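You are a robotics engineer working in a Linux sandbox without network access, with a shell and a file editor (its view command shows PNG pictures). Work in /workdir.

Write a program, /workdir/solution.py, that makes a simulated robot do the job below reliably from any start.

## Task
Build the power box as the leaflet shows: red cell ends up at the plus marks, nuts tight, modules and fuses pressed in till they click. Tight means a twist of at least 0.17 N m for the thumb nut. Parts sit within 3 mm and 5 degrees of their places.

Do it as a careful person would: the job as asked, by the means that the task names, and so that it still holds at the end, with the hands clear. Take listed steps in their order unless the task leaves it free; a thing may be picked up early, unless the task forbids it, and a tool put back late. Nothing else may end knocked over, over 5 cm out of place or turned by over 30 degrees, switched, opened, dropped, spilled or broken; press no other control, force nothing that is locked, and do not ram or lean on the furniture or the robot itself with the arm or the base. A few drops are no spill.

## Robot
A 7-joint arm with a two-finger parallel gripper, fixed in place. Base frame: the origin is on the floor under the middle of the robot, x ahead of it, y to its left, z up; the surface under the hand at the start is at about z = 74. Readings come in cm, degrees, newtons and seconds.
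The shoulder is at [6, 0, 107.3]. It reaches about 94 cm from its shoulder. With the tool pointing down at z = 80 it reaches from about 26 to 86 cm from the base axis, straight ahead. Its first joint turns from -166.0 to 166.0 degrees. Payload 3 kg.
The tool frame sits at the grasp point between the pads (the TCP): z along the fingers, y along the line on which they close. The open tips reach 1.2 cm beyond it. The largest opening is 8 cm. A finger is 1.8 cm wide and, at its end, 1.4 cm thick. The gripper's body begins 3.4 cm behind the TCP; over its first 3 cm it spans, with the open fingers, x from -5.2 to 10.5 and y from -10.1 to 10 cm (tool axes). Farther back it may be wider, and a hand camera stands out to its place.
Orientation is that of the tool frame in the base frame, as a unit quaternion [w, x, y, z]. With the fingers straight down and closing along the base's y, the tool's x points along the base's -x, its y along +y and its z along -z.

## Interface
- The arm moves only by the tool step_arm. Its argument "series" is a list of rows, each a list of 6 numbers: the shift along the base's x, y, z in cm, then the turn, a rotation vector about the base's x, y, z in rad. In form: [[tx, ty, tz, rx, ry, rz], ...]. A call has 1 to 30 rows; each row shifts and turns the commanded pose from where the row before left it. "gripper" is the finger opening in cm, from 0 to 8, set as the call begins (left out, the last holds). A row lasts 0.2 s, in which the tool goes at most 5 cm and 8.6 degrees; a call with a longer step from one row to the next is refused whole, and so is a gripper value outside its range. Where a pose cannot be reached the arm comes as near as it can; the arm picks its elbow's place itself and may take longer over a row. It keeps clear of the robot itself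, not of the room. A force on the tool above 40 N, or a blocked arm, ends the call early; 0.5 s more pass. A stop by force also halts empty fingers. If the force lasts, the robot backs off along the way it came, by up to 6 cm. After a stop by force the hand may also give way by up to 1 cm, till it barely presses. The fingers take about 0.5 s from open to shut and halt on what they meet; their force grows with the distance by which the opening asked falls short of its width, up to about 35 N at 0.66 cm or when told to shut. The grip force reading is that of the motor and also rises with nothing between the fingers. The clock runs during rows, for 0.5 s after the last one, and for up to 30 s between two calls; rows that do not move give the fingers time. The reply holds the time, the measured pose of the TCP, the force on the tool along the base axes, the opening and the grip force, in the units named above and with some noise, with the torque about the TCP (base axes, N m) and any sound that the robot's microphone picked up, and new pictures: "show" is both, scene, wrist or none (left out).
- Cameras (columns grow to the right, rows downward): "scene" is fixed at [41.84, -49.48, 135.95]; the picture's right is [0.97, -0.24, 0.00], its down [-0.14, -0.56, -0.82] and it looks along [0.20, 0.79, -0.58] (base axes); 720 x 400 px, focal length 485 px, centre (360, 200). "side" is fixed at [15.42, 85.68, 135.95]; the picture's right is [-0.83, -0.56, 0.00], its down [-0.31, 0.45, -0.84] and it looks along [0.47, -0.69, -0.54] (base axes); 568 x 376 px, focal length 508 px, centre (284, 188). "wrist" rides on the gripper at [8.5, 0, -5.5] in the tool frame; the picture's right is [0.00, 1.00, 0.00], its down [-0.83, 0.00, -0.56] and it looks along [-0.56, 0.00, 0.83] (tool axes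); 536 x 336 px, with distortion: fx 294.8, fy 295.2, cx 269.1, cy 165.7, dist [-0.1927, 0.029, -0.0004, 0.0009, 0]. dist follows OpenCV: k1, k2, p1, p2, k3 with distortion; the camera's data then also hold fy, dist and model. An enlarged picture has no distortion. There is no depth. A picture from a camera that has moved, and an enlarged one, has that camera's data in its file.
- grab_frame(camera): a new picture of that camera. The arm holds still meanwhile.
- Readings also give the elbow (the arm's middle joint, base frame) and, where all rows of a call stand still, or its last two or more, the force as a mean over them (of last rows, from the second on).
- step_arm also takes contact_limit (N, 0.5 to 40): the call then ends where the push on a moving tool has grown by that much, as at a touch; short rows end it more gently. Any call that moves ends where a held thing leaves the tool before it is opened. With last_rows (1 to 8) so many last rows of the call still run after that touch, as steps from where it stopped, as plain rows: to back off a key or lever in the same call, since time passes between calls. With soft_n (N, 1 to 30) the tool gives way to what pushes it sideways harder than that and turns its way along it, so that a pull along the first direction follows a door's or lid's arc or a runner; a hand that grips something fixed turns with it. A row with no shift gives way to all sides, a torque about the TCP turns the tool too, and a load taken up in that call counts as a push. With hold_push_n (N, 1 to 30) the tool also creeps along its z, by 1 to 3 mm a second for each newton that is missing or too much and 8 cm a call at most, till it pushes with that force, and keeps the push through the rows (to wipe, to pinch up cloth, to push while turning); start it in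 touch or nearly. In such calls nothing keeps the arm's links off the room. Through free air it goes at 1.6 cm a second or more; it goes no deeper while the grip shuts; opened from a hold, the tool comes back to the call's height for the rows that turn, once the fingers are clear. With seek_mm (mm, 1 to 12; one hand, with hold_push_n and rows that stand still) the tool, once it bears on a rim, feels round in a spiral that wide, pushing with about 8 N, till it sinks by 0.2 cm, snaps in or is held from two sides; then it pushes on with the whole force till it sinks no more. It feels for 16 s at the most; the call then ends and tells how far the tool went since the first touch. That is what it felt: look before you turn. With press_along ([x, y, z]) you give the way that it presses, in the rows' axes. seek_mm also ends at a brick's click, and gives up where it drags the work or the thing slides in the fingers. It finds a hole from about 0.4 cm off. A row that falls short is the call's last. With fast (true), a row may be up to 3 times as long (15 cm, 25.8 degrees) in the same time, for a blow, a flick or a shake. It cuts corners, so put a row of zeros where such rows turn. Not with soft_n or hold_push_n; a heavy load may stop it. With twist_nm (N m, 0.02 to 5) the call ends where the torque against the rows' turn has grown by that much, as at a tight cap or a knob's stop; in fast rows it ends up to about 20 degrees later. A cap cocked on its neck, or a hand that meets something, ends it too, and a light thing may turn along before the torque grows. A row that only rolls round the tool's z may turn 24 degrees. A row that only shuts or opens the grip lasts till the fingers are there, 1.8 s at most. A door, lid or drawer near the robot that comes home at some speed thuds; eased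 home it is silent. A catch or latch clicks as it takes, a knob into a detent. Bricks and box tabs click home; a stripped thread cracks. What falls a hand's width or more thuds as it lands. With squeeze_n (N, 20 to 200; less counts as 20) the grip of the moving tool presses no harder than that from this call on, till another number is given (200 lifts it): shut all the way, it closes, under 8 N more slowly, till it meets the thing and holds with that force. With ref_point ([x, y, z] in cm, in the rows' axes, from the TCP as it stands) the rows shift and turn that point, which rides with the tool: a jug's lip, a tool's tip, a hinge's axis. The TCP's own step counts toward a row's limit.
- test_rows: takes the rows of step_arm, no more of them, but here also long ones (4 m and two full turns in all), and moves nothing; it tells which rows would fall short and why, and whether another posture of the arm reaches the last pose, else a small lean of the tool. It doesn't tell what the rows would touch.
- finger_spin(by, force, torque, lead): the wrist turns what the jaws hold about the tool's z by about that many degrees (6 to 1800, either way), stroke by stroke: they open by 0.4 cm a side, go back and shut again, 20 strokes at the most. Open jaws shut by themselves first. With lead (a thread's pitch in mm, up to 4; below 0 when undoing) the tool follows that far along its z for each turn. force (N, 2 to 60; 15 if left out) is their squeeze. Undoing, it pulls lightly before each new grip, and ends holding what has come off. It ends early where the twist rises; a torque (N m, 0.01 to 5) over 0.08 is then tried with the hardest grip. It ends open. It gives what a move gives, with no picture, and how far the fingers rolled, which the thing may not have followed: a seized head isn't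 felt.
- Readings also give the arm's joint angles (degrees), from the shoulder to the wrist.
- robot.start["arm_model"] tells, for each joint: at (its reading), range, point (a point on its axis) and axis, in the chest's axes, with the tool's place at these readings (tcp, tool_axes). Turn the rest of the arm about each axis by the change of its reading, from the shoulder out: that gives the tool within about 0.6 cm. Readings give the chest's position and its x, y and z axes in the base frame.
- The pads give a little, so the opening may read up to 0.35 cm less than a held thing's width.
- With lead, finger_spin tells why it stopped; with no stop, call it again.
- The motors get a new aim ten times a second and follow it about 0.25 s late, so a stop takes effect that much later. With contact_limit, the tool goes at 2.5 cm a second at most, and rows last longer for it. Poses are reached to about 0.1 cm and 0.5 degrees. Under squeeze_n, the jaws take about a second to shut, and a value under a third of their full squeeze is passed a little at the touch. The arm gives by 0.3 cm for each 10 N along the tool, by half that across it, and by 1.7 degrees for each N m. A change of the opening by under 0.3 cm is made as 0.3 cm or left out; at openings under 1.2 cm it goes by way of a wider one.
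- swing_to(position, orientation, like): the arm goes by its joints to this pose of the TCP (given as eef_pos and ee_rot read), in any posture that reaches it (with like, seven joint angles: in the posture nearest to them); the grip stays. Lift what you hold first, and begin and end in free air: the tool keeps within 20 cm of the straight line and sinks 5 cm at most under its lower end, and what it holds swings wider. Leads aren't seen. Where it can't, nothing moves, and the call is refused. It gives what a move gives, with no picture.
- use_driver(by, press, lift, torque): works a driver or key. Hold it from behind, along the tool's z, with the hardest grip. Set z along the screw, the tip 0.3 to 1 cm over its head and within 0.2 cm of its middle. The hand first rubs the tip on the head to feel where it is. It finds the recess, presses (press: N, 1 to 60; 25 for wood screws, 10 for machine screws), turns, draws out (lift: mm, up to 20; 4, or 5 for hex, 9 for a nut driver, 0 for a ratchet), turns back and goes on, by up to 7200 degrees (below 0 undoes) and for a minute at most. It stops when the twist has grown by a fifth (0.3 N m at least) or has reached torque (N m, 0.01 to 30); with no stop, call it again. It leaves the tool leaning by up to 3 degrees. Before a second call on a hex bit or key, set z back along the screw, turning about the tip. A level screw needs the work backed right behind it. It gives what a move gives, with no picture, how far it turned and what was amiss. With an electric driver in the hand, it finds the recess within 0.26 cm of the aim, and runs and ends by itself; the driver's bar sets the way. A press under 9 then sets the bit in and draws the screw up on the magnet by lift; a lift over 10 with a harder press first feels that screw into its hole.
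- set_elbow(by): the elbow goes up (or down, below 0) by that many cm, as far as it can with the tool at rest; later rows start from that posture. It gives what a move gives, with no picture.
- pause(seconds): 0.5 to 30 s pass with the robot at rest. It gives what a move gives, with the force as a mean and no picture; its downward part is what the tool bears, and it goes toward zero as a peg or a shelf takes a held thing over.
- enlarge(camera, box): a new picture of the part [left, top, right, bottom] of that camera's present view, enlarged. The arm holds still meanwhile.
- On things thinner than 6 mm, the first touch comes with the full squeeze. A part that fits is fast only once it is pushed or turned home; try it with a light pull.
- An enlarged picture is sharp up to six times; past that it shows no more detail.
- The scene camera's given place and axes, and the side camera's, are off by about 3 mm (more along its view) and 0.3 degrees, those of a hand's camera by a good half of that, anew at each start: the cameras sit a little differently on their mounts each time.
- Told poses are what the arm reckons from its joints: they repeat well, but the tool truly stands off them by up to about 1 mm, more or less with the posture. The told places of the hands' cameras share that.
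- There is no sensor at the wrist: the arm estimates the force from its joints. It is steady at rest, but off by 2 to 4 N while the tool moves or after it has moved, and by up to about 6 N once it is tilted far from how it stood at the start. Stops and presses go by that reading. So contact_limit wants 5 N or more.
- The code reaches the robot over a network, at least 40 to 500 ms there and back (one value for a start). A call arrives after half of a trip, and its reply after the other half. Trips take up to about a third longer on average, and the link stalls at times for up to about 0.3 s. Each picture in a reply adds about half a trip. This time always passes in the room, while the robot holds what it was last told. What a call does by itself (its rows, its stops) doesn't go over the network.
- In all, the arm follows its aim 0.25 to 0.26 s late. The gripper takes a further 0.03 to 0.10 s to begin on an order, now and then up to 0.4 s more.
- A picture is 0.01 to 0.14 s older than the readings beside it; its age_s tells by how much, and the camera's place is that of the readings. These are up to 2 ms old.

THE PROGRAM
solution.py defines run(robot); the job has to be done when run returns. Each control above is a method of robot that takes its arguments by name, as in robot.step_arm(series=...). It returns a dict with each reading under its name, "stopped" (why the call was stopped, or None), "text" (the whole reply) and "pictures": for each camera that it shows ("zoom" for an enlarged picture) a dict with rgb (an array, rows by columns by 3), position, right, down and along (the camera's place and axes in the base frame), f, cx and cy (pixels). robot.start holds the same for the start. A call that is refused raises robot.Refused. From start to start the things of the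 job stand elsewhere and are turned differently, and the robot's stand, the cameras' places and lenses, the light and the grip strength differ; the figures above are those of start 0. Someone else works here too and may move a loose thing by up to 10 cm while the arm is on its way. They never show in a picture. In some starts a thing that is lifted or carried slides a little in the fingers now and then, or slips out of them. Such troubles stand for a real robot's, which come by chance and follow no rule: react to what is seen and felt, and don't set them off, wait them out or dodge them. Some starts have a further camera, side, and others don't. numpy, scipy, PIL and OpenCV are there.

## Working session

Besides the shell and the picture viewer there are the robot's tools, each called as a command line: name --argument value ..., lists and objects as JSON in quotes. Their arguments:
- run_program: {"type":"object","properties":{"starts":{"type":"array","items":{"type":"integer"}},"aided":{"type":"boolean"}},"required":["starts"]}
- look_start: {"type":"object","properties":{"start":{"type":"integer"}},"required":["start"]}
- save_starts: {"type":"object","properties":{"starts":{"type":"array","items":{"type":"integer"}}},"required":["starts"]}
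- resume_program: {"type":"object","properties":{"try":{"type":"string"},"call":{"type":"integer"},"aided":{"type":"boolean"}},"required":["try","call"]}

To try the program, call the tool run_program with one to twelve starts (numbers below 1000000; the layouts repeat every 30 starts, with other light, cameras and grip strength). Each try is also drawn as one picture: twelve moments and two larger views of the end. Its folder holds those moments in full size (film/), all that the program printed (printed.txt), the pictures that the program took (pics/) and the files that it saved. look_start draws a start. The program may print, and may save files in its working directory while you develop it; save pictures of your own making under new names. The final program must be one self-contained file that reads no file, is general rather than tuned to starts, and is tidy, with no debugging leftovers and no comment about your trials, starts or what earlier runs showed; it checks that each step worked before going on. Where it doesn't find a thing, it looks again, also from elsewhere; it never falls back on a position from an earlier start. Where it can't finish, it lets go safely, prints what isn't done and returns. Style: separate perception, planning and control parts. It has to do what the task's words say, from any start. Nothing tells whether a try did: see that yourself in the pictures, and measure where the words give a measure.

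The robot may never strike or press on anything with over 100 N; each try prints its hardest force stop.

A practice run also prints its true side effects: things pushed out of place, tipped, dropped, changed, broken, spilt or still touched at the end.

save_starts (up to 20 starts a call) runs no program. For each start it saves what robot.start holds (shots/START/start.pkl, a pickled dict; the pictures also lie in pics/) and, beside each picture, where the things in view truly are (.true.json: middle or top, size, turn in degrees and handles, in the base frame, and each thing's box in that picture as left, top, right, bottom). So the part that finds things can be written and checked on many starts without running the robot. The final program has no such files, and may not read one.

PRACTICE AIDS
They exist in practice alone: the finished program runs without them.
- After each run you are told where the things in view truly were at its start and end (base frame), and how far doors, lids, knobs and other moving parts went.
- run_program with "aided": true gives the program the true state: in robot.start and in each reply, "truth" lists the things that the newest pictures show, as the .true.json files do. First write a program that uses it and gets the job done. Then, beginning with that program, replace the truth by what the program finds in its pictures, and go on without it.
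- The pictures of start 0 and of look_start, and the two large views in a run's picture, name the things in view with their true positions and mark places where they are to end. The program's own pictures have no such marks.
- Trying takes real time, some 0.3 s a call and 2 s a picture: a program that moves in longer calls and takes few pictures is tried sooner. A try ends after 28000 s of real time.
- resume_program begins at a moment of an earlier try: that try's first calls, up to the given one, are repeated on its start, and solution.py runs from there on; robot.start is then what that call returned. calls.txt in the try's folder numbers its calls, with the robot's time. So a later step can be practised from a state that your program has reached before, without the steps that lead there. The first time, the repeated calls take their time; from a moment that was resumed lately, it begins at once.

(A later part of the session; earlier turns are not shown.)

```bash
cd /workdir && cat src/50_kinematics.py src/55_room.py src/60_transfers.py
```

```text
# ======================================================================================
# Planning: the arm's joints
# ======================================================================================

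DOWNWARD = pose(rotation=np.diag([-1.0, 1.0, -1.0]))


def aimed(yaw, pitch=0.0):
    """The tool pointing down, turned by yaw; a positive pitch lowers the camera's side."""
    return turn(Z, yaw) @ turn(Y, -pitch) @ DOWNWARD


class Kinematics:
    """Predicts the joint angles with which the arm holds a pose or follows a path."""

    def __init__(self, model, chest):
        self.home = np.array(model["at"], float)
        self.low, self.high = np.array(model["range"], float).T
        self.points = np.array(model["point"], float) + chest
        self.axes = np.array([unit(a) for a in model["axis"]])
        self.cross = np.array([np.cross(np.eye(3), a) for a in self.axes])
        self.squared = self.cross @ self.cross
        self.tool = pose(np.add(model["tcp"], chest), Rotation.from_matrix(np.array(model["tool_axes"]).T).as_matrix())

    def chain(self, joints):
        """The tool's pose, and a point on each joint's axis and that axis."""
        angles = np.radians(joints - self.home)[:, None, None]
        turns = np.eye(3) + np.sin(angles) * self.cross + (1 - np.cos(angles)) * self.squared
        rotation, offset, points, axes = np.eye(3), np.zeros(3), np.empty((7, 3)), np.empty((7, 3))
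        for i in range(7):
            points[i], axes[i] = rotation @ self.points[i] + offset, rotation @ self.axes[i]
            rotation = rotation @ turns[i]
            offset = points[i] - rotation @ self.points[i]
        return pose(offset, rotation) @ self.tool, points, axes

    def margin(self, joints):
        """Degrees to the nearest joint limit; a nearly straight elbow counts as one."""
        return min((joints - self.low).min(), (self.high - joints).min(), joints[3] - 30.0)

    def solve(self, goal, joints, rounds=6, relax=False):
        """Joint angles for a pose by the least change; with relax the elbow seeks an easy place."""
        for left in range(rounds, 0, -1):
            tool, points, axes = self.chain(joints)
            error = difference(tool, goal) * (0.01, 0.01, 0.01, 0.3, 0.3, 0.3)
            size = np.linalg.norm(error)
            if size < 3e-4 and not (relax and left > rounds / 3):
                return joints
            slopes = np.vstack([0.01 * np.cross(axes, tool[:3, 3] - points).T, 0.3 * axes.T])
            solver = slopes.T @ np.linalg.inv(slopes @ slopes.T + 1e-4 * np.eye(6))
            step = np.degrees(solver @ error) * min(1.0, 0.12 / max(size, 1e-9))
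            if relax and left > rounds / 3:
                pull = np.clip(self.low + 35 - joints, 0, None) - np.clip(joints - self.high + 35, 0, None)
                pull[2] -= 0.5 * joints[2]
                pull[4] -= 0.1 * joints[4]
                step += np.clip(pull - solver @ (slopes @ pull), -10, 10)
            joints = np.clip(joints + np.clip(step, -25, 25), self.low, self.high)
        return None

    def posture(self, goal):
        """An easy posture for a pose, clear of the joint limits, or None."""
        wrist = goal[:3, 3] - 21.0 * goal[:3, 2]
        level = turn(np.cross(goal[:3, 2], -Z) + 1e-9 * X, angle_between(goal[:3, 2], -Z)) @ goal
        roll = heading(wrist) - heading(-level[:3, 0])
        middle = (self.low[6] + self.high[6]) / 2
        seed = np.array([heading(wrist), 15.0, 0.0, 115.0, 0.0, 50.0, middle + wrapped(roll - middle)])
        joints = self.solve(goal, np.clip(seed, self.low, self.high), 24, relax=True)
        return joints if joints is not None and self.margin(joints) > 6.0 else None

    def follow(self, path, joints):
        """The joint angles along a path of poses, or None where the arm would not get through."""
        track = []
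        for goal in path:
            before, joints = joints, self.solve(goal, joints)
            if joints is None or self.margin(joints) < min(3.0, self.margin(before)) or np.abs(joints - before).max() > 35:
                return None
            track.append(joints)
        return track

    def wrist_balls(self, joints):
        """Balls (centre, radius) that cover the wrist and the forearm."""
        tool, points, axes = self.chain(joints)
        wrist, forearm, side = points[5], axes[4], axes[5]
        return [(tool[:3, 3] - 21.5 * tool[:3, 2], 6.2), (wrist - 1.0 * side, 6.0), (wrist + 6.5 * side, 6.5),
                (wrist - 10 * forearm + 7 * side, 6.5), (wrist - 20 * forearm + 3 * side, 8.0)]

# ======================================================================================
# Planning: free space
# ======================================================================================

HAND_POINTS = surface_points(HAND, 0.7)
HAND_POINTS = HAND_POINTS[HAND_POINTS[:, 2] > -16.0]
FINGER_POINTS = surface_points(finger_solids(0.0)[2:], 0.22)
FINGER_CORNERS = np.vstack([solid.vertices for solid in finger_solids(0.0)])
BALL_POINTS = np.array([unit(v) for v in itertools.product((-2, -1, 0, 1, 2), (-2, -1, 0, 1, 2), (-2, -1, 0)) if any(v)])


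def finger_points(gap):
    one = FINGER_POINTS + (0.0, gap / 2, 0.0)
    return np.vstack([one, one * (1, -1, 1)])


class Room:
    """Maps of how high things stand on the table, each widened by one of the margins."""

    STEP, LOW, HIGH = 0.125, np.array([15.0, -85.0]), np.array([125.0, 95.0])
    MARGINS = (0.125, 0.25, 0.5, 1.0, 1.75)

    def __init__(self, scene, *without):
        self.table = scene.table
        self.shape = ((self.HIGH - self.LOW) / self.STEP).astype(int)
        height = np.zeros(self.shape, np.float32)
        for part in scene.parts:
            for solid in part.kind.body if part not in without and part is not scene.held else ():
                self.add(height, solid, part.pose)
        self.maps, done = [], 0
        for margin in self.MARGINS:
            for done in range(done + 1, round(margin / self.STEP) + 1):
                height = cv2.dilate(height, cv2.getStructuringElement(cv2.MORPH_RECT if done % 2 else cv2.MORPH_CROSS, (3, 3)))
            self.maps.append(height + np.float32(margin))

    def cells(self, points):
        return np.clip(((points[:, :2] - self.LOW) / self.STEP + 0.5).astype(int), 0, self.shape - 1)

    def add(self, height, solid, where):
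        cells = self.cells(apply(where, solid.vertices))
        window = tuple(slice(a, b + 1) for a, b in zip(cells.min(0), cells.max(0)))
        grid = np.mgrid[window].reshape(2, -1).T * self.STEP + self.LOW
        sky = np.r_[grid.mean(0), 1e4]
        rays = np.c_[grid - sky[:2], np.full(len(grid), -sky[2])]
        top = sky[2] * (1 - solid.entry(apply(inverse(where), sky), rays @ where[:3, :3]))
        height[window] = np.maximum(height[window], top.reshape(height[window].shape))

    def margin(self, points):
        """The widest margin that the points keep from every thing."""
        cells = self.cells(points)
        flat = cells[:, 0] * self.shape[1] + cells[:, 1]
        for margin, heights in zip(self.MARGINS[::-1], self.maps[::-1]):
            if (heights.ravel()[flat] < points[:, 2]).all():
                return margin
        return 0.0

    def clearance(self, tool, gap):
        """The fingers' margin from things; the rest of the hand has to keep twice as much."""
        fingers, hand = apply(tool, finger_points(gap)), apply(tool, HAND_POINTS)
        if fingers[:, 2].min() < self.table + 0.05 or hand[:, 2].min() < self.table + 0.4:
            return 0.0
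        wide = self.margin(hand)
        return min(self.margin(fingers), wide if wide > 1.5 else wide / 2) if wide > 0.3 else 0.0

    def takes_wrist(self, balls):
        points = np.vstack([centre + radius * BALL_POINTS for centre, radius in balls])
        return points[:, 2].min() > self.table + 1.0 and self.margin(points) >= 1.0

    def open_ground(self, spots):
        """How far each spot lies from the nearest thing."""
        free = cv2.distanceTransform((self.maps[0] < self.table).astype(np.uint8), cv2.DIST_L2, 5)
        return free[tuple(self.cells(spots).T)] * self.STEP


# ======================================================================================
# Planning: grasps and transfers
# ======================================================================================

AROUND = [turn(Z, a)[:3, 0] for a in range(0, 180, 15)]

# For each kind: the axes on which the fingers may close, its width there, and the heights on
# its own z at which the middle of the pads may lie.
GRIPS = {
    CELL: [(AROUND, 3.2, (0.7, 1.2, 3.5, 5.8, 6.3)), ([Z], 7.0, (3.5,))],
    LINK: [([X], 1.8, (0.9,)), ([Y], 2.8, (1.25,))],
    PLATE: [([Y], 3.6, (0.5,)), ([Z], 1.0, (0.5,))],
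    NUT: [(AROUND, 2.45, (1.15,))],
    USB: [(AROUND, 3.6, (3.5,))],
    LAMP: [(AROUND, 3.6, (3.5,))],
    **{fuse: [([X], 0.9, (3.0,)), ([Y], 2.9, (3.05,)), ([Z], 3.4, (1.7,))] for fuse in FUSES},
}
UPRIGHT_ONLY, SLIGHT_TILTS, ALL_TILTS = (0,), (0, -12, 12, -24, 24), (0, -12, 12, -24, 24, 30, -36, -42, -48)
SAFE_HEIGHT = 20.0               # of the TCP over the table, for swings
FINGER_ROOM = 0.15               # between the lowest corner of a finger and the table


class Grasp:
    """A pose of the tool round a part, with the part's width and the opening to come in with."""

    def __init__(self, tool, hold, width, opening, cost=0.0, joints=None):
        self.tool, self.hold, self.width, self.opening = tool, hold, width, opening
        self.cost, self.joints = cost, joints


class Transfer:
    """A grasp, the pose that the part is to get, and the posture and path for the way there."""

    def __init__(self, grasp, target, joints, path):
        self.grasp, self.target, self.joints, self.path = grasp, target, joints, path


class Drag:
    """The pose and posture in which the shut finger tips touch a part's top, and the step to slide it by."""

    def __init__(self, tool, joints, step):
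        self.tool, self.joints, self.step = tool, joints, step


def pitch_of(tool):
    return np.degrees(np.arctan2(-tool[2, 0], -tool[2, 2]))


def yaw_of(tool):
    return heading(tool[:3, 1]) - 90.0


def tightness(clearance):
    return 1.0 / clearance


def table_lift(tool, table):
    """How much higher the tool has to be for the fingers to clear the table."""
    return max(0.0, table + FINGER_ROOM - tool[2, 3] - (FINGER_CORNERS @ tool[2, :3]).min())


def grasps(kind, where, room, tilts):
    """The grasps of a part at a pose that keep clear of the table and of other things."""
    found = []
    for axes, width, heights in GRIPS[kind]:
        level = [axis for axis in (where[:3, :3] @ a for a in axes) if abs(axis[2]) < 0.135]
        for axis, side, pitch, height in itertools.product(level, (-90, 90), tilts, heights):
            tool = pose(apply(where, height * Z), aimed(heading(axis) + side, pitch)[:3, :3]) @ shift(z=-PAD_MIDDLE)
            tool = raised(tool, table_lift(tool, room.table))
            hold = inverse(where) @ tool
            if apply(inverse(hold), kind.corners)[:, 2].min() < -2.9:
                continue
            options = [(tightness(min(room.clearance(tool, width + slack), slack / 2) + 1e-6), -slack)
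                       for slack in (2.0, 1.2, 0.8) if width + slack <= 8.0]
            cost, slack = min(options)
            if cost < 5.0:
                lever = np.linalg.norm((apply(where, kind.middle) - tool[:3, 3])[:2])
                found.append(Grasp(tool, hold, width, width - slack, cost + 0.3 * lever))
    return found


class Planner:
    """Finds transfers that the arm can make without touching anything on the way.

    With 'variety' above zero it strays from the cheapest grasp, so that a failed one is not tried over and over.
    """

    def __init__(self, kinematics):
        self.kinematics, self.variety, self.chance = kinematics, 0.0, np.random.default_rng(0)

    def roll(self, tool):
        """The last joint's angle, roughly, and the tool's yaw unwrapped to go with it."""
        bearing = heading(tool[:3, 3] - 21.0 * tool[:3, 2])
        middle = (self.kinematics.low[6] + self.kinematics.high[6]) / 2
        off = wrapped(bearing - yaw_of(tool) - middle)
        return off, bearing - middle - off

    def strain(self, tool):
        """A cost for poses near the end of the wrist's roll, and for leaning ones."""
        return max(0.0, abs(self.roll(tool)[0]) - 110.0) / 15.0 + (pitch_of(tool) / 35.0) ** 2

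    def level_path(self, start, end, level):
        """Up from one pose to a level, across with the wrist turning, and down to another."""
        a, b = [np.r_[t[:2, 3], self.roll(t)[1], pitch_of(t)] for t in (start, end)]
        count = int(max(1, np.ceil(np.linalg.norm(b[:2] - a[:2]) / 3.0), np.ceil(np.linalg.norm(b[2:] - a[2:]) / 7.0)))
        across = [shift(x, y, level) @ aimed(yaw, pitch) for x, y, yaw, pitch in np.linspace(a, b, count + 1)]
        return between(start, across[0], 2.0, 7.0), across[1:], between(across[-1], end, 3.0, 7.0)

    def carry(self, kind, hold, width, start, end, room):
        """The lowest path on which the hand and the part in it clear all things."""
        load = apply(inverse(hold), kind.points[::3])
        for level in max(start[2, 3] + 2.0, end[2, 3]) + np.arange(0.0, 16.0, 1.0):
            up, across, down = self.level_path(start, end, level)
            way = [p for a, b in zip([up[-1]] + across, across) for p in between(a, b, 1.6, 7.5)]
            if all(room.clearance(p, width) >= 0.5 and room.margin(apply(p, load)) >= 0.5
                   and apply(p, load)[:, 2].min() > room.table + 0.8 for p in way):
                return up + across + down
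        return None

    def passes(self, path, joints, room):
        """The posture at the end of a path along which the arm stays clear of its limits and of things; or None."""
        track = self.kinematics.follow(path, joints)
        clear = (track is not None and min(map(self.kinematics.margin, track)) > 6.0
                 and all(room.takes_wrist(self.kinematics.wrist_balls(q)) for q in track[::3] + track[-1:]))
        return track[-1] if clear else None

    def overhead(self, goal, joints, room):
        """The pose at a safe height over a goal with its posture, given a posture near the goal; or None."""
        above = raised(goal, max(0.0, room.table + SAFE_HEIGHT - goal[2, 3]))
        track = self.kinematics.follow(between(self.kinematics.chain(joints)[0], above, 3.0, 7.0), joints)
        return track and (above, track[-1])

    def hover(self, tool, gap, room):
        """The pose from which the camera checks a part just before the hand takes it."""
        backed_off = raised(tool @ shift(z=-3.0), 3.0)
        return backed_off if room.clearance(backed_off, gap) >= 0.5 else raised(tool, 6.0)

    def entered(self, tool, gap, room):
        """A posture for a pose that the hand can come down to from a safe height; or None."""
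        joints = self.kinematics.posture(tool)
        return joints if joints is not None and self.overhead(self.hover(tool, gap, room), joints, room) else None

    def transfer(self, kind, options, targets, room, rise, most_tilt=65.0):
        """The cheapest feasible transfer by one of the grasps to one of the poses of the part.

        The path ends with the part 'rise' above its target.
        """
        targets, known, ranked = np.array(targets), {}, []
        for grasp in options:
            places, whim = targets @ grasp.hold, self.variety * self.chance.random()
            fitting = (np.abs(places[:, 2, 1]) < 0.06) & (-places[:, 2, 2] > np.cos(np.radians(most_tilt)))
            for target, place in zip(targets[fitting], places[fitting]):
                drop = table_lift(place, room.table)
                place = raised(place, drop)
                key = tuple(np.r_[place[:3, 3] * 10, place[:3, :3].ravel() * 30, grasp.width * 10].round())
                if key not in known:
                    known[key] = room.clearance(place, grasp.width + 0.6)
                if known[key] > 0.0 and drop < 1.0:
                    spin = abs(self.roll(place)[0] - self.roll(grasp.tool)[0])
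                    cost = grasp.cost + 0.5 * tightness(known[key]) + self.strain(grasp.tool) + self.strain(place)
                    cost += spin / 150.0 + 10.0 * drop
                    ranked.append((cost + whim, len(ranked), grasp, target, place))
        postures, tried = {grasp: grasp.joints for grasp in options if grasp.joints is not None}, 0
        for _, _, grasp, target, place in sorted(ranked):
            if grasp not in postures:
                postures[grasp] = self.entered(grasp.tool, grasp.opening, room)
            key = place.round(1).tobytes()
            if postures[grasp] is not None and key not in postures:
                postures[key] = self.kinematics.posture(place)
            if postures[grasp] is None or postures[key] is None:
                continue
            path = self.carry(kind, grasp.hold, grasp.width, grasp.tool, raised(place, rise), room)
            joints = self.passes(path + between(path[-1], place, 3.0, 7.0), postures[grasp], room) if path else None
            if joints is not None and self.overhead(raised(place, 1.0), joints, room):
                return Transfer(grasp, target, postures[grasp], path)
            tried += 1
            if tried == 25:
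                break
        return None

    def swings_clear(self, start, end, gap, room):
        """Whether the hand stays well away from things while the joints turn evenly."""
        for joints in np.linspace(start, end, int(np.abs(end - start).max() / 6.0) + 2)[1:-1]:
            tool = raised(self.kinematics.chain(joints)[0], -1.5)
            if room.clearance(tool, gap) < 1.5 or not room.takes_wrist(self.kinematics.wrist_balls(joints)):
                return False
        return True

    def easy_posture(self, tool, gap, room, least):
        """A posture for a pose in which the hand keeps a clearance and the arm has room to move."""
        if room.clearance(tool, gap) < least:
            return None
        joints = self.kinematics.posture(tool)
        if joints is None or self.kinematics.margin(joints) < 10.0 or not room.takes_wrist(self.kinematics.wrist_balls(joints)):
            return None
        return joints

    def viewpoints(self, target, distance, room, turns, pitches):
        """Tool poses and postures from which the camera sees a point over the fingers; one for each turn."""
        for yaw in turns:
            for pitch in pitches:
                tool = aimed(0.5 * heading(target) + yaw, pitch)
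                camera = tool @ MOUNT
                sight = unit(camera[:3, :3] @ (0.0, -0.14, 1.0))
                reach = max(distance, (room.table + SAFE_HEIGHT + camera[2, 3] - target[2]) / -sight[2])
                tool[:3, 3] = target - reach * sight - camera[:3, 3]
                joints = self.easy_posture(tool, 8.0, room, 1.75)
                if joints is not None:
                    yield tool, joints
                    break

    def touch(self, top, room, step=np.zeros(3)):
        """A way to set the shut finger tips on a point and slide them by a step; upright where that is in reach."""
        yaws = sorted(range(-120, 121, 15), key=abs)
        for tilts, least in itertools.product((SLIGHT_TILTS[:1], SLIGHT_TILTS[1:]), (1.0, 0.5, 0.25)):
            for pitch, yaw in itertools.product(tilts, yaws):
                tool = pose(top, aimed(heading(top) + 45.0 + yaw, pitch)[:3, :3]) @ shift(z=-TIP)
                way = between(tool, shift(*step) @ tool, 1.0, 7.0)
                if all(room.clearance(p, 0.0) >= least for p in way):
                    joints = self.easy_posture(tool, 0.0, room, least)
                    if (joints is not None and self.passes(way, joints, room) is not None
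                            and self.entered(tool, 0.0, room) is not None):
                        return Drag(tool, joints, step)
        return None
```

```bash
cd /workdir && cat src/65_steps.py src/70_arm.py src/75_lookout.py
```

```text
# ======================================================================================
# Planning: the build, and the way of each part to its seat
# ======================================================================================

class Seat:
    """Where a part belongs, in the case's frame.

    The hand brings it from 'rise' above to 'proud' above that place; there it drops in, or is pressed or screwed.
    """

    def __init__(self, name, kind, place, proud, rise):
        self.name, self.kind, self.place, self.proud, self.rise = name, kind, place, proud, rise
        self.rest = kind.rests[0 if place[2, 2] > 0 else 1]

    def targets(self, case):
        return [case @ shift(z=self.proud) @ self.place @ turn(Z, yaw) for yaw in range(0, 360, self.kind.period or 15)]


def build_steps(plus_wells):
    """The leaflet's steps in their order; within a step the order is free."""
    cell_top = WELL_FLOOR + CELL_LENGTH
    plate_bottom = cell_top + LINK_HEIGHT
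    cells = [Seat("a cell with its red end up", CELL, shift(*well, WELL_FLOOR), 0.7, 3.2) if well in plus_wells else
             Seat("a cell with its red end down", CELL, shift(*well, cell_top) @ UPSIDE_DOWN, 0.7, 3.2) for well in WELLS]
    return [cells,
            [Seat("a copper link", LINK, shift(x, 0, cell_top), 0.0, 4.0) for x in POST_X],
            [Seat("the clamp plate", PLATE, shift(np.mean(POST_X), 0, plate_bottom), 0.0, 2.7)],
            [Seat("a thumb nut", NUT, shift(x, 0, plate_bottom + PLATE_HEIGHT), 0.6, 1.2) for x in POST_X],
            [Seat("the " + kind.name, kind, shift(*MODULE_HOLES[kind.name], DECK - MODULE_STEM), 1.15, 2.8) for kind in (USB, LAMP)],
            [Seat("the " + kind.name, kind, shift(*FUSE_SLOTS[kind.name], 2.5), 0.6, 2.3) for kind in FUSES]]


def quarter_turns(where, rest):
    """How many quarter turns of its own z lie between a part's pose and a way of resting."""
    return round(abs(np.degrees(np.arccos(np.clip(where[2, 2], -1, 1)) - np.arccos(np.clip(rest[2, 2], -1, 1)))) / 90)


class Strategy:
    """Chooses the next transfer: to the seat, or first to a free spot to turn the part or make room."""

    STAGING_RISE = 1.5

    def __init__(self, planner, scene):
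        self.planner, self.scene = planner, scene

    def spots(self, room, near, kind):
        """Free places on the table between the things, the best first."""
        grid = np.mgrid[40:76:2.0, -60:70:2.0].reshape(2, -1).T
        away, free = np.linalg.norm(grid, axis=1), room.open_ground(grid)
        cost = 0.08 * np.linalg.norm(grid - near[:2], axis=1) + 0.05 * np.abs(away - 60.0) - np.minimum(free - kind.radius, 5.0)
        fitting = self.scene.on_table(grid) & (away > 45.0) & (away < 74.0) & (free > kind.radius + 1.0)
        chosen = []
        for spot in grid[fitting][np.argsort(cost[fitting])]:
            if len(chosen) < 6 and all(np.linalg.norm(spot - other) > 7.0 for other in chosen):
                chosen.append(spot)
        return chosen

    def at_spot(self, spot, rest, yaws=range(0, 360, 15)):
        return [shift(*spot, self.scene.table) @ turn(Z, yaw) @ rest for yaw in yaws]

    def to_seat(self, seat, where, room):
        for tilts in (UPRIGHT_ONLY, SLIGHT_TILTS) if quarter_turns(where, seat.rest) == 0 else ():
            options = grasps(seat.kind, where, room, tilts)
            found = self.planner.transfer(seat.kind, options, seat.targets(self.scene.case.pose), room, seat.rise, 26.0)
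            if found:
                return found
        return None

    def to_turn(self, seat, where, room, spots):
        """A transfer that sets the part down a quarter turn nearer to the way it has to sit."""
        kind, left = seat.kind, quarter_turns(where, seat.rest)
        options = grasps(kind, where, room, ALL_TILTS)
        rests = [rest @ turn(Z, roll) for rest in kind.rests if quarter_turns(rest, seat.rest) == left - 1
                 for roll in (range(0, 360, 180 if kind.period else 15) if abs(rest[2, 2]) < 0.5 else (0,))]
        for spot in spots if options and rests else ():
            found = self.planner.transfer(kind, options, [t for rest in rests for t in self.at_spot(spot, rest)], room, self.STAGING_RISE)
            if found:
                return found
        return None

    def to_open_ground(self, kind, where, room, spots, useful=lambda target, spot: True):
        """A transfer that sets the part down elsewhere as it lies, at a pose that is of use."""
        options = grasps(kind, where, room, ALL_TILTS)
        for spot in spots if options else ():
            yaws = list(range(0, 360, 30))
            while yaws:
                targets = self.at_spot(spot, kind.resting(where), yaws)
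                found = self.planner.transfer(kind, options, targets, room, self.STAGING_RISE)
                if found is None:
                    break
                if useful(found.target, spot):
                    return found
                yaws.pop(int(np.argmin([apart(found.target, target)[1] for target in targets])))
        return None

    def to_free_spot(self, grasp, rest):
        """A transfer that sets the held part down."""
        part, room = self.scene.held, Room(self.scene)
        for spot in self.spots(room, part.middle, part.kind):
            found = self.planner.transfer(part.kind, [grasp], self.at_spot(spot, rest), room, self.STAGING_RISE, 75.0)
            if found:
                return found
        raise Trouble(f"there is no room to set the {part.kind.name} down")

    def by_hand(self, seat, where, room):
        """A part's next transfer, and whether that ends at the seat."""
        found = self.to_seat(seat, where, room)
        if found:
            return found, True
        spots = self.spots(room, where[:3, 3], seat.kind)
        found = self.to_turn(seat, where, room, spots)
        if found is None:
            found = self.to_open_ground(seat.kind, where, room, spots[:3],
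                                        lambda target, spot: self.to_seat(seat, target, room) or self.to_turn(seat, target, room, [spot]))
        return found, False

    def drag_clear(self, part, seat, room):
        """A slide over the table that brings a low part to where it can be picked up, or at least into the open."""
        top = np.r_[part.middle[:2], apply(part.pose, part.kind.corners)[:, 2].max()]
        if top[2] > self.scene.table + 3.3:
            return None
        body = part.middle + (apply(part.pose, part.kind.points) - part.middle) * (0.9, 0.9, 1.0)
        ways = [part.pose[:3, 2], -part.pose[:3, 2]] if part.kind is CELL else [turn(Z, a)[:3, 0] for a in range(0, 360, 15)]
        steps = []
        for way in ways:
            for length in np.arange(1.0, 12.5):
                end = (top + length * way)[None, :2]
                if room.margin(body + length * way + 0.6 * Z) < min(0.25 * (length - 1), 0.5) + 0.01 or not self.scene.on_table(end)[0]:
                    break
                if length % 3 == 0:
                    steps.append((0.25 * length + 0.1 * np.linalg.norm(end) - min(room.open_ground(end)[0], 11.0), length * way))
        drags = []
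        for _, step in sorted(steps, key=lambda entry: entry[0])[:12]:
            drag = self.planner.touch(top, room, step)
            if drag and self.by_hand(seat, shift(*step) @ part.pose, room)[0]:
                return drag
            drags += [drag] if drag else []
        return drags[0] if drags else None

    def next_move(self, part, seat):
        """The part to move now, its transfer or drag, and whether that ends at the seat."""
        found, home = self.by_hand(seat, part.pose, Room(self.scene, part))
        if found:
            return part, found, home
        others = [p for p in self.scene.parts if p is not part and p.seat is None and p.kind in GRIPS]
        for other in sorted(others, key=lambda p: np.linalg.norm(p.middle - part.middle))[:3]:
            if self.by_hand(seat, part.pose, Room(self.scene, part, other))[0]:
                room = Room(self.scene, other)
                spots = [s for s in self.spots(room, other.middle, other.kind) if np.linalg.norm(s - part.middle[:2]) > 14.0]
                found = self.to_open_ground(other.kind, other.pose, room, spots)
                if found:
                    return other, found, False
        found = self.drag_clear(part, seat, Room(self.scene, part))
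        if found is None:
            raise Trouble(f"the hand cannot get at the {part.kind.name}")
        return part, found, False


# ======================================================================================
# Control: the arm, the gripper and the wrist camera
# ======================================================================================

STILL = [0.0] * 6


class Arm:
    """Drives the robot and keeps its latest readings. Moves start from the measured pose."""

    def __init__(self, robot):
        self.robot = robot
        self.kinematics = Kinematics(robot.start["arm_model"], np.array(robot.start["chest position"]))
        self.lens = robot.start["pictures"]["wrist"]
        self.frame = np.array(self.lens["rgb"].shape[1::-1])
        self.gain, self.mounting, self.clicks = None, np.eye(4), 0
        self.read(robot.start)

    def read(self, reply):
        w, x, y, z = reply["ee_rot"]
        self.tool = pose(reply["eef_pos"], Rotation.from_quat([x, y, z, w]).as_matrix())
        self.joints = np.array(reply["joint angles"], float)
        self.gap, self.force = reply["finger_gap"], np.array(reply["ft_force"], float)
        self.stopped, self.text = reply["stopped"], reply["text"]
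        self.clicks += any(line.startswith("heard") and ("snap" in line or "click" in line) for line in self.text.splitlines())

    def steps(self, rows, **options):
        """Runs rows of shifts and turns; says whether they all ran."""
        for first in range(0, len(rows), 30):
            self.read(self.robot.step_arm(series=[[float(v) for v in row] for row in rows[first:first + 30]], **options))
            if self.stopped:
                return False
        return True

    def follow(self, path, **options):
        """Goes through poses, in straight rows from each to the next."""
        poses = [self.tool]
        for goal in path:
            poses += between(poses[-1], goal, 4.5, 8.2)
        return self.steps([difference(a, b) for a, b in zip(poses, poses[1:])], **options)

    def move(self, goal, length=4.0, **options):
        return self.follow(between(self.tool, goal, length, 7.5), **options)

    def lower(self, goal, length, limit, slack, **options):
        """Moves to a pose till the tool bears on something; says whether it came within 'slack' of it.

        The force reading wanders, so a stop is believed only when a second try gets no farther.
        """
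        left = np.inf
        while not self.move(goal, length, contact_limit=limit, **options) and apart(self.tool, goal)[0] > slack:
            before, left = left, apart(self.tool, goal)[0]
            if left > before - 0.3:
                break
        return apart(self.tool, goal)[0] <= slack

    def swing(self, goal, joints):
        x, y, z, w = Rotation.from_matrix(goal[:3, :3]).as_quat().tolist()
        self.read(self.robot.swing_to(position=goal[:3, 3].tolist(), orientation=[w, x, y, z], like=joints.tolist()))
        if apart(self.tool, goal)[0] > 1.0:
            raise Trouble("the arm did not get to where it was sent")

    def grip(self, opening):
        self.steps([STILL] * (2 + int(abs(opening - self.gap) > 1.5)), gripper=float(np.clip(opening, 0.0, 8.0)))

    def spin(self, degrees, torque):
        """Screws down what the jaws hold; says whether the twist rose to the torque."""
        self.read(self.robot.finger_spin(by=degrees, force=15, torque=torque, lead=1.0))
        if "hold nothing" in self.text:
            raise Trouble("the nut is not between the fingers")
        return "rose to the torque" in self.text

    def lens_pixels(self, points):
        """Where points fall in the wrist camera's own, distorted picture."""
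        local = apply(inverse(self.tool @ MOUNT @ self.mounting), points)
        flat = np.clip(local[:, :2] / np.maximum(local[:, 2:], 0.5), -1.3, 1.3)
        squared = (flat ** 2).sum(1, keepdims=True)
        k1, k2 = self.lens["dist"][:2]
        return self.lens["f"] * flat * (1 + k1 * squared + k2 * squared ** 2) + (self.lens["cx"], self.lens["cy"])

    def picture(self, centre, width):
        """An enlarged wrist picture, 'width' pixels of the camera's own wide."""
        size = np.clip(width, self.frame[0] / 6, self.frame[0]) * self.frame / self.frame[0]
        low = np.clip(np.asarray(centre) - size / 2, 0, self.frame - size)
        picture = self.robot.enlarge(camera="wrist", box=[int(v) for v in np.r_[low, low + size]])["pictures"]["zoom"]
        if self.gain is None:
            self.gain = white_balance(picture["rgb"])
        return View(picture, self.gap, self.gain, self.mounting)

    def picture_of(self, points):
        """The most enlarged wrist picture that holds these points."""
        pixels = np.clip(self.lens_pixels(np.asarray(points, float)), 0, self.frame)
        low, high = pixels.min(0), pixels.max(0)
        return self.picture((low + high) / 2, ((high - low + 6) * self.frame[0] / self.frame).max())

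    def picture_ahead(self):
        """All that the wrist camera sees over the finger tips."""
        rows = self.lens_pixels(apply(self.tool, [(0.9, 0.0, TIP)]))[0, 1]
        return self.picture((self.frame[0] / 2, rows / 2), rows * self.frame[0] / self.frame[1])


# ======================================================================================
# Control: getting about and looking round
# ======================================================================================

class Lookout:
    """Takes the hand from place to place, high over the things, and keeps the scene up to date."""

    TURNS = (0, 50, -50, 100, -100, 25, -25, 75, -75)
    PITCHES = (-15, -5, 5, 15, 25, 35)

    def __init__(self, arm, planner, scene):
        self.arm, self.planner, self.scene = arm, planner, scene
        self.not_found = []

    def rise(self):
        left = self.scene.table + SAFE_HEIGHT + CELL_LENGTH * bool(self.scene.held) - self.arm.tool[2, 3]
        if left > 0.5:
            self.arm.move(raised(self.arm.tool, left))

    def travel(self, goal, joints, gap=None):
        """Goes up, swings over to above a pose, and comes down to it gently. 'joints' is a posture near it."""
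        arm, room = self.arm, Room(self.scene)
        overhead = self.planner.overhead(goal, joints, room)
        if not overhead:
            raise Trouble("the arm cannot come down there from above")
        self.rise()
        if not self.planner.swings_clear(arm.joints, overhead[1], arm.gap, room):
            for end in (arm.tool, overhead[0]):
                drawn_in = pose(np.r_[52.0 * unit(end[:2, 3]), self.scene.table + 34.0], aimed(yaw_of(end))[:3, :3])
                posture = arm.kinematics.posture(drawn_in)
                if posture is not None:
                    arm.swing(drawn_in, posture)
        arm.swing(*overhead)
        self.scene.track(arm.tool)
        if gap is not None and not arm.lower(goal, 2.0, 12, 0.5, gripper=float(gap)):
            raise Trouble("the hand met something on its way down")

    def face(self, point, distance, first=0, part=None):
        """Turns the camera on a point, from the side from which a part there shows best."""
        standing = part and part.kind in FUSES and abs(part.pose[2, 2]) > 0.9
        slant = 2 if standing or part and first % 2 else 0
        found, turns, pitches = [], np.roll(self.TURNS, -first), np.roll(self.PITCHES, -slant)
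        for tool, joints in self.planner.viewpoints(point, distance, Room(self.scene), turns, pitches):
            found.append((self.scene.hidden_share(part, (tool @ MOUNT)[:3, 3]) if part else 0.0, tool, joints))
            if found[-1][0] < 0.08:
                break
        if found:
            self.travel(*min(found, key=lambda entry: round(entry[0], 1))[1:])
        return bool(found)

    def look_at(self, point, distance, first=0, part=None):
        if self.face(point, distance, first, part):
            self.scene.update(self.arm.picture_ahead())

    def examine(self, part, first):
        """Looks at a part and all round it; returns it as it is now, or None if it is gone."""
        scene = self.scene
        self.look_at(part.middle, 26.0, first, part)
        part = scene.nearest(part.kind, part.middle, 5.0)
        if part and part.kind in [USB, NUT] + FUSES:
            scene.update(self.arm.picture_of(part.surroundings(2.2)), doubted=part)
            return scene.nearest(part.kind, part.middle, 3.0)
        return part

    def find_case(self):
        for y, first in itertools.product((10.0, 45.0, -30.0), (0, 1)):
            if self.face(np.array([68.0, y, self.scene.table]), 50.0, first):
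                self.scene.update(self.arm.picture(self.arm.frame / 2, self.arm.frame[0]))
            if self.scene.of(CASE) and self.scene.of(LEAFLET):
                break
        if not self.scene.of(CASE):
            raise Trouble("the case is nowhere to be seen")

    def calibrate(self):
        """Finds how the camera sits on the hand and how high the table is; returns the plus wells."""
        arm, scene, pads, views = self.arm, self.scene, [], []
        arm.grip(2.0)
        for first in (0, 3, 4):
            if self.face(scene.case.middle - 1.3 * Z, 30.0, first):
                views.append(arm.picture_of(apply(scene.case.pose, CASE.body[1].vertices * (1.1, 1.15, 1.0))))
                if len(pads) < 2:
                    pads.append((arm.picture_of(apply(arm.tool, [(1.2, y, z) for y in (-3.2, 3.2) for z in (-0.8, 1.6)])), arm.gap))
        if not views:
            raise Trouble("the case is out of reach")
        start = settled(views[0], CASE, scene.case.pose, scene.bodies(views[0], scene.case), 0.8)[0]
        arm.mounting, case, support = calibrate(pads, [(view, scene.bodies(view, scene.case)) for view in views], start)
        LOG.append(('calibrated', (case, support)))
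        for part in scene.parts:
            part.pose = raised(part.pose, case[2, 3] - scene.table)
        scene.table = case[2, 3]
        scene.place_case(case)
        return plus_wells(views, case)

    def search(self, needed):
        """Looks for the missing things: first where any vanished, then all over the table, then from other sides."""
        scene = self.scene
        tiles = [np.array([x, scene.case.middle[1] + y, scene.table]) for x, y in
                 ((76, 0), (76, 33), (48, 33), (48, 0), (48, -33), (76, -33))]
        looks = [(point, 36.0, 0) for point in scene.vanished[::-1][:2]] + [(tile, 41.0, 0) for tile in tiles]
        looks += [(point, 30.0, side) for point in scene.vanished[::-1][:2] for side in (3, 4)]
        looks += [(tile + (3.0 * side, 9.0 * side, 0), 36.0, 1 + (side < 0)) for side in (1, -1) for tile in tiles]
        for point, distance, first in looks:
            if all(kind in self.not_found and kind not in needed for kind in scene.missing()):
                break
            self.look_at(point, distance, first)
        scene.vanished, self.not_found = [], scene.missing()
        if CASE in self.not_found:
            self.find_case()
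```

```bash
cd /workdir && cat src/80_hand.py src/90_job.py
```

```text
# ======================================================================================
# Control: handling the parts
# ======================================================================================

NUT_TORQUE = 0.35                # N m; twice what counts as tight
MOST_PUSH = 34.0                 # N


class Hand:
    """Picks parts up, sets them down, and fits them into the case."""

    def __init__(self, arm, planner, scene, lookout):
        self.arm, self.planner, self.scene, self.lookout = arm, planner, scene, lookout
        self.width, self.rest = 0.0, None

    def approach(self, part, tool, joints, gap):
        """Hovers over a part and checks its pose; returns the tool's pose corrected to it."""
        planned = part.pose
        self.lookout.travel(self.planner.hover(tool, gap, Room(self.scene, part)), joints, gap)
        self.scene.update(self.arm.picture_of(part.surroundings(1.7)))
        goal = part.pose @ inverse(planned) @ tool
        far, wide = apart(tool, goal)
        if part not in self.scene.parts or far > 0.7 or wide > 10.0:
            raise Trouble(f"the {part.kind.name} is not where it was")
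        return goal

    def pick(self, part, transfer):
        arm, scene, grasp = self.arm, self.scene, transfer.grasp
        goal = self.approach(part, grasp.tool, transfer.joints, grasp.opening)
        if not (arm.lower(raised(goal, 2.5), 1.0, 10, 0.5) and arm.lower(goal, 0.5, 8, 0.25)):
            raise Trouble(f"the fingers met something beside the {part.kind.name}")
        arm.grip(0.0)
        if not -0.5 < arm.gap - grasp.width < 0.2:
            arm.grip(grasp.opening)
            scene.forget(part)
            raise Trouble(f"the fingers did not close on the {part.kind.name} as they should")
        self.width, self.rest = arm.gap, part.kind.resting(part.pose)
        scene.held, scene.hold = part, grasp.hold @ shift(*difference(goal, arm.tool)[:3] @ goal[:3, :3] * (1, 0, 1))

    def check_grip(self):
        """Keeps the held part's pose up to date, or gives the part up for lost."""
        scene, part = self.scene, self.scene.held
        if "left the tool" in self.arm.text or self.arm.gap < self.width - 0.45:
            scene.forget(part)
            scene.vanished.append(np.r_[self.arm.tool[:2, 3], scene.table + 2.0])
            scene.held = None
            raise Trouble(f"the {part.kind.name} slipped out of the fingers")
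        scene.track(self.arm.tool)

    def carry(self, path):
        level = max(p[2, 3] for p in path)
        across = max(i for i, p in enumerate(path) if p[2, 3] > level - 0.01) + 1
        done = self.arm.follow(path[:across])
        self.check_grip()
        if done and level > path[-1][2, 3] + 0.05:
            self.arm.lower(path[-1], 1.0, 12, 0.4)
            self.check_grip()
        if apart(self.arm.tool, path[-1])[0] > 0.8:
            raise Trouble(f"the {self.scene.held.kind.name} was stopped on its way")

    def measure_hold(self, also=()):
        """Sees how the part sits in the fingers; returns the picture, which holds the other points too."""
        scene, part = self.scene, self.scene.held
        view = self.arm.picture_of(np.vstack([part.surroundings(1.25), *also]))
        part.pose, support = held_pose(view, part.kind, part.pose, self.arm.tool, scene.bodies(view, part))
        scene.hold = inverse(part.pose) @ self.arm.tool
        return view

    def release(self):
        self.arm.grip(self.arm.gap + 0.7)
        self.scene.held = None

    def set_down(self, target):
        arm, part = self.arm, self.scene.held
        self.measure_hold()
        goal = target @ self.scene.hold
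        goal = raised(goal, table_lift(goal, self.scene.table - 0.1))
        arm.move(raised(goal, 0.9))
        touched = arm.lower(raised(goal, -0.4), 0.12, 5, 0.75)
        self.check_grip()
        if not touched:
            raise Trouble(f"the {part.kind.name} met something above the table")
        self.release()
        part.pose, part.sharpness = target, 0.0
        arm.move(raised(arm.tool, 3.0), 1.0)

    def put_aside(self, strategy, first):
        """Looks round with the part in the hand, and sets it down on a free spot as it lay before."""
        arm, scene = self.arm, self.scene
        self.check_grip()
        scene.case.sharpness = 0.0
        self.lookout.look_at(scene.case.middle, 38.0, first)
        self.check_grip()
        if not scene.of(CASE):
            self.lookout.find_case()
        transfer = strategy.to_free_spot(Grasp(arm.tool, scene.hold, self.width, self.width, joints=arm.joints), self.rest)
        self.carry(transfer.path)
        self.set_down(transfer.target)

    def let_go(self):
        """Lowers the held part onto whatever is under it and opens the fingers."""
        self.arm.lower(raised(self.arm.tool, self.scene.table - self.arm.tool[2, 3]), 0.5, 6, 0.3)
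        self.scene.forget(self.scene.held)
        self.release()

    def drag(self, part, drag):
        """Slides a part over the table under the shut finger tips."""
        arm = self.arm
        goal = self.approach(part, drag.tool, drag.joints, 0.0)
        arm.lower(raised(goal, 0.7), 1.0, 8, 0.3)
        arm.lower(raised(goal, -0.4), 0.12, 5, 0.75)
        if abs(arm.tool[2, 3] - goal[2, 3]) > 0.35:
            raise Trouble(f"the finger tips did not find the top of the {part.kind.name}")
        arm.move(shift(*drag.step) @ arm.tool, 0.5, hold_push_n=6, press_along=[0, 0, -1])
        part.pose, part.sharpness = shift(*drag.step) @ part.pose, 0.0
        arm.move(raised(arm.tool, 3.0), 1.0)

    def ease_in(self, goal, seat):
        """Lowers the held part into its seat, feeling for the way in where it catches."""
        arm, slack = self.arm, 0.3
        limit = 5 if seat.kind is NUT else 10
        arm.follow(between(raised(goal, arm.tool[2, 3] - goal[2, 3] - 0.1), raised(goal, -0.15), 0.25, 7.0), contact_limit=limit)
        for feel in (False, True, False, True):
            self.check_grip()
            if arm.tool[2, 3] < goal[2, 3] + slack:
                break
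            if feel:
                arm.steps([STILL] * 3, hold_push_n=8, seek_mm=4, press_along=[0, 0, -1])
            else:
                arm.move(raised(arm.tool, goal[2, 3] - 0.15 - arm.tool[2, 3]), 0.25, contact_limit=limit + 2)
        self.check_grip()
        return arm.tool[2, 3] < goal[2, 3] + slack

    def insert(self, seat, local):
        """Brings the held part from above its seat to a pose in the case's frame."""
        arm, scene = self.arm, self.scene
        for _ in range(2):
            around = apply(scene.case.pose, [(local[0, 3] + x, local[1, 3] + y, DECK) for x in (-4, 4) for y in (-4, 4)])
            if not scene.refit_case(self.measure_hold([around])):
                raise Trouble("the case is not where it was")
            goal = scene.case.pose @ local @ scene.hold
            if self.ease_in(goal, seat):
                return
            arm.move(raised(arm.tool, goal[2, 3] + seat.rise - arm.tool[2, 3]), 0.5)
            self.check_grip()
        raise Trouble(f"{seat.name} does not go in")

    def inspect(self, part, seat, place):
        """How far a part stands proud of its place in the case's frame, and how far it is turned."""
        arm, scene = self.arm, self.scene
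        arm.move(raised(arm.tool, max(0.0, part.middle[2] + 6.5 - arm.tool[2, 3])))
        around = apply(scene.case.pose, [(place[0, 3] + x, place[1, 3] + y, DECK) for x in (-3, 3) for y in (-3, 3)])
        view = arm.picture_of(np.vstack([part.surroundings(1.4), around]))
        scene.refit_case(view)
        where, support = seated_pose(view, part.kind, scene.case.pose @ place, {0.0, seat.proud}, scene.bodies(view, part))
        LOG.append(('seated', (where, support)))
        if support < 0.4:
            scene.forget(part)
            raise Trouble(f"{seat.name} is not in its place")
        part.pose = where
        scene.build_in(part)
        error = difference(scene.case.pose @ place, where)
        return error[2], abs(np.degrees(error[5]))

    def press(self, part, place, most):
        """Presses a part down with the shut finger tips; returns how far it then stands proud."""
        arm, kind = self.arm, part.kind
        top = apply(self.scene.case.pose @ place, kind.corners)
        top = np.r_[(top.min(0) + top.max(0))[:2] / 2, top[:, 2].max()]
        touch = self.planner.touch(top, Room(self.scene, part))
        if touch is None:
            raise Trouble(f"the hand cannot press on the {kind.name}")
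        self.lookout.travel(raised(touch.tool, 2.2), touch.joints, 0.0)
        idle, clicks = arm.force, arm.clicks
        arm.move(raised(touch.tool, -0.4), 0.15, contact_limit=6)
        for _ in range(24):
            push, proud = arm.force - idle, arm.tool[2, 3] - touch.tool[2, 3]
            if push[2] > most or proud < -0.5 or proud < 0.15 and push[2] > (12.0 if arm.clicks > clicks else min(most, 28.0)):
                break
            arm.steps([np.r_[0.008 * push[:2], -0.22, 0, 0, 0]])
        proud = arm.tool[2, 3] - touch.tool[2, 3]
        LOG.append(('pressed', (proud, push, arm.clicks - clicks)))
        arm.move(raised(arm.tool, 4.5))
        return proud

    def screw_down(self):
        """Spins the held nut down its post till it is tight."""
        self.scene.held = None
        return any(self.arm.spin(900, NUT_TORQUE) for _ in range(5))

    def fit(self, seat, local):
        """Fits the held part from above its seat, lets go, and makes sure that it is home."""
        scene, part = self.scene, self.scene.held
        place = raised(local, -seat.proud)
        self.insert(seat, local)
        tight = self.screw_down() if part.kind is NUT else self.release()
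        part.pose = scene.case.pose @ place
        scene.build_in(part)
        try:
            self.drive_home(part, seat, place, tight)
        except Trouble:
            part.seat = None
            raise
        part.pose = scene.case.pose @ place
        scene.build_in(part)

    def drive_home(self, part, seat, place, tight):
        proud, turned = (seat.proud, 0.0) if part.kind in FUSES else self.inspect(part, seat, place)
        if turned > 3.5:
            raise Trouble(f"{seat.name} is turned by {turned:.0f} degrees")
        if part.kind is NUT:
            if not tight or proud > 0.35:
                raise Trouble(f"{seat.name} did not run down its post")
        elif part.kind in [USB, LAMP] + FUSES:
            if not any(abs(self.press(part, place, MOST_PUSH)) < 0.25 for _ in range(2)):
                raise Trouble(f"{seat.name} does not click home")
        elif proud > 0.3 and abs(self.press(part, place, 15.0)) > 0.3:
            raise Trouble(f"{seat.name} does not go down")


# ======================================================================================
# The job
# ======================================================================================

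TABLE_HEIGHT = 74.0              # roughly; the calibration refines it


class Job:
    """Works through the leaflet's steps; after a setback it looks again and goes on."""

    def __init__(self, robot):
        self.troubles = (Trouble, robot.Refused)
        self.arm, self.scene = Arm(robot), Scene(TABLE_HEIGHT)
        self.planner = Planner(self.arm.kinematics)
        self.strategy, self.lookout = Strategy(self.planner, self.scene), Lookout(self.arm, self.planner, self.scene)
        self.hand = Hand(self.arm, self.planner, self.scene, self.lookout)
        self.steps = build_steps(WELLS)

    def choose(self, seats, setbacks):
        """A loose part and an empty seat for it: the easiest pair, or another one after a setback."""
        pairs = [(part, seat) for seat in seats for part in self.scene.loose(seat.kind)]
        if not pairs:
            raise Trouble("a part is nowhere to be seen")
        pairs.sort(key=lambda pair: (quarter_turns(pair[0].pose, pair[1].rest), np.linalg.norm(pair[0].middle - self.scene.case.middle)))
        pairs = [pair for pair in pairs if quarter_turns(pair[0].pose, pair[1].rest) < 2] or pairs
        return pairs[setbacks // 2 % len(pairs)]

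    def make_move(self, seats, setbacks):
        """Moves one part: into its seat, or a step nearer to it."""
        self.planner.variety = min(0.7 * (setbacks // 2), 3.0)
        self.lookout.search([seat.kind for seat in seats])
        part, seat = self.choose(seats, setbacks)
        part = self.lookout.examine(part, setbacks)
        if part is None or not self.scene.of(CASE):
            raise Trouble(f"{seat.name} is not where it was")
        part, move, home = self.strategy.next_move(part, seat)
        if isinstance(move, Drag):
            return self.hand.drag(part, move)
        local = inverse(self.scene.case.pose) @ move.target
        self.hand.pick(part, move)
        self.hand.carry(move.path)
        if not home:
            return self.hand.set_down(move.target)
        self.hand.fit(seat, local)
        seats.remove(seat)
        print("in place:", seat.name)

    def recover(self):
        """Empties the hand and takes it up."""
        for attempt in range(6):
            try:
                if self.scene.held and attempt < 4:
                    self.hand.put_aside(self.strategy, attempt)
                elif self.scene.held:
                    self.hand.let_go()
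                return self.lookout.rise()
            except self.troubles as trouble:
                print("setback:", trouble)

    def take_step(self, seats):
        setbacks = 0
        for _ in range(10 + 8 * len(seats)):
            if not seats:
                break
            empty = len(seats)
            try:
                self.make_move(seats, setbacks)
            except self.troubles as trouble:
                print("setback:", trouble)
                setbacks += 1
                self.recover()
            setbacks *= len(seats) == empty
        if seats:
            raise Trouble("gave up on " + seats[0].name)

    def build(self):
        self.lookout.find_case()
        self.steps = build_steps(self.lookout.calibrate())
        for seats in self.steps:
            self.take_step(seats)


def run(robot):
    job = Job(robot)
    try:
        job.build()
    except job.troubles as trouble:
        print("stopping:", trouble)
    job.recover()
    left = [seat.name for seats in job.steps for seat in seats]
    print("not done: " + ", ".join(left) if left else "the power box is built")
```

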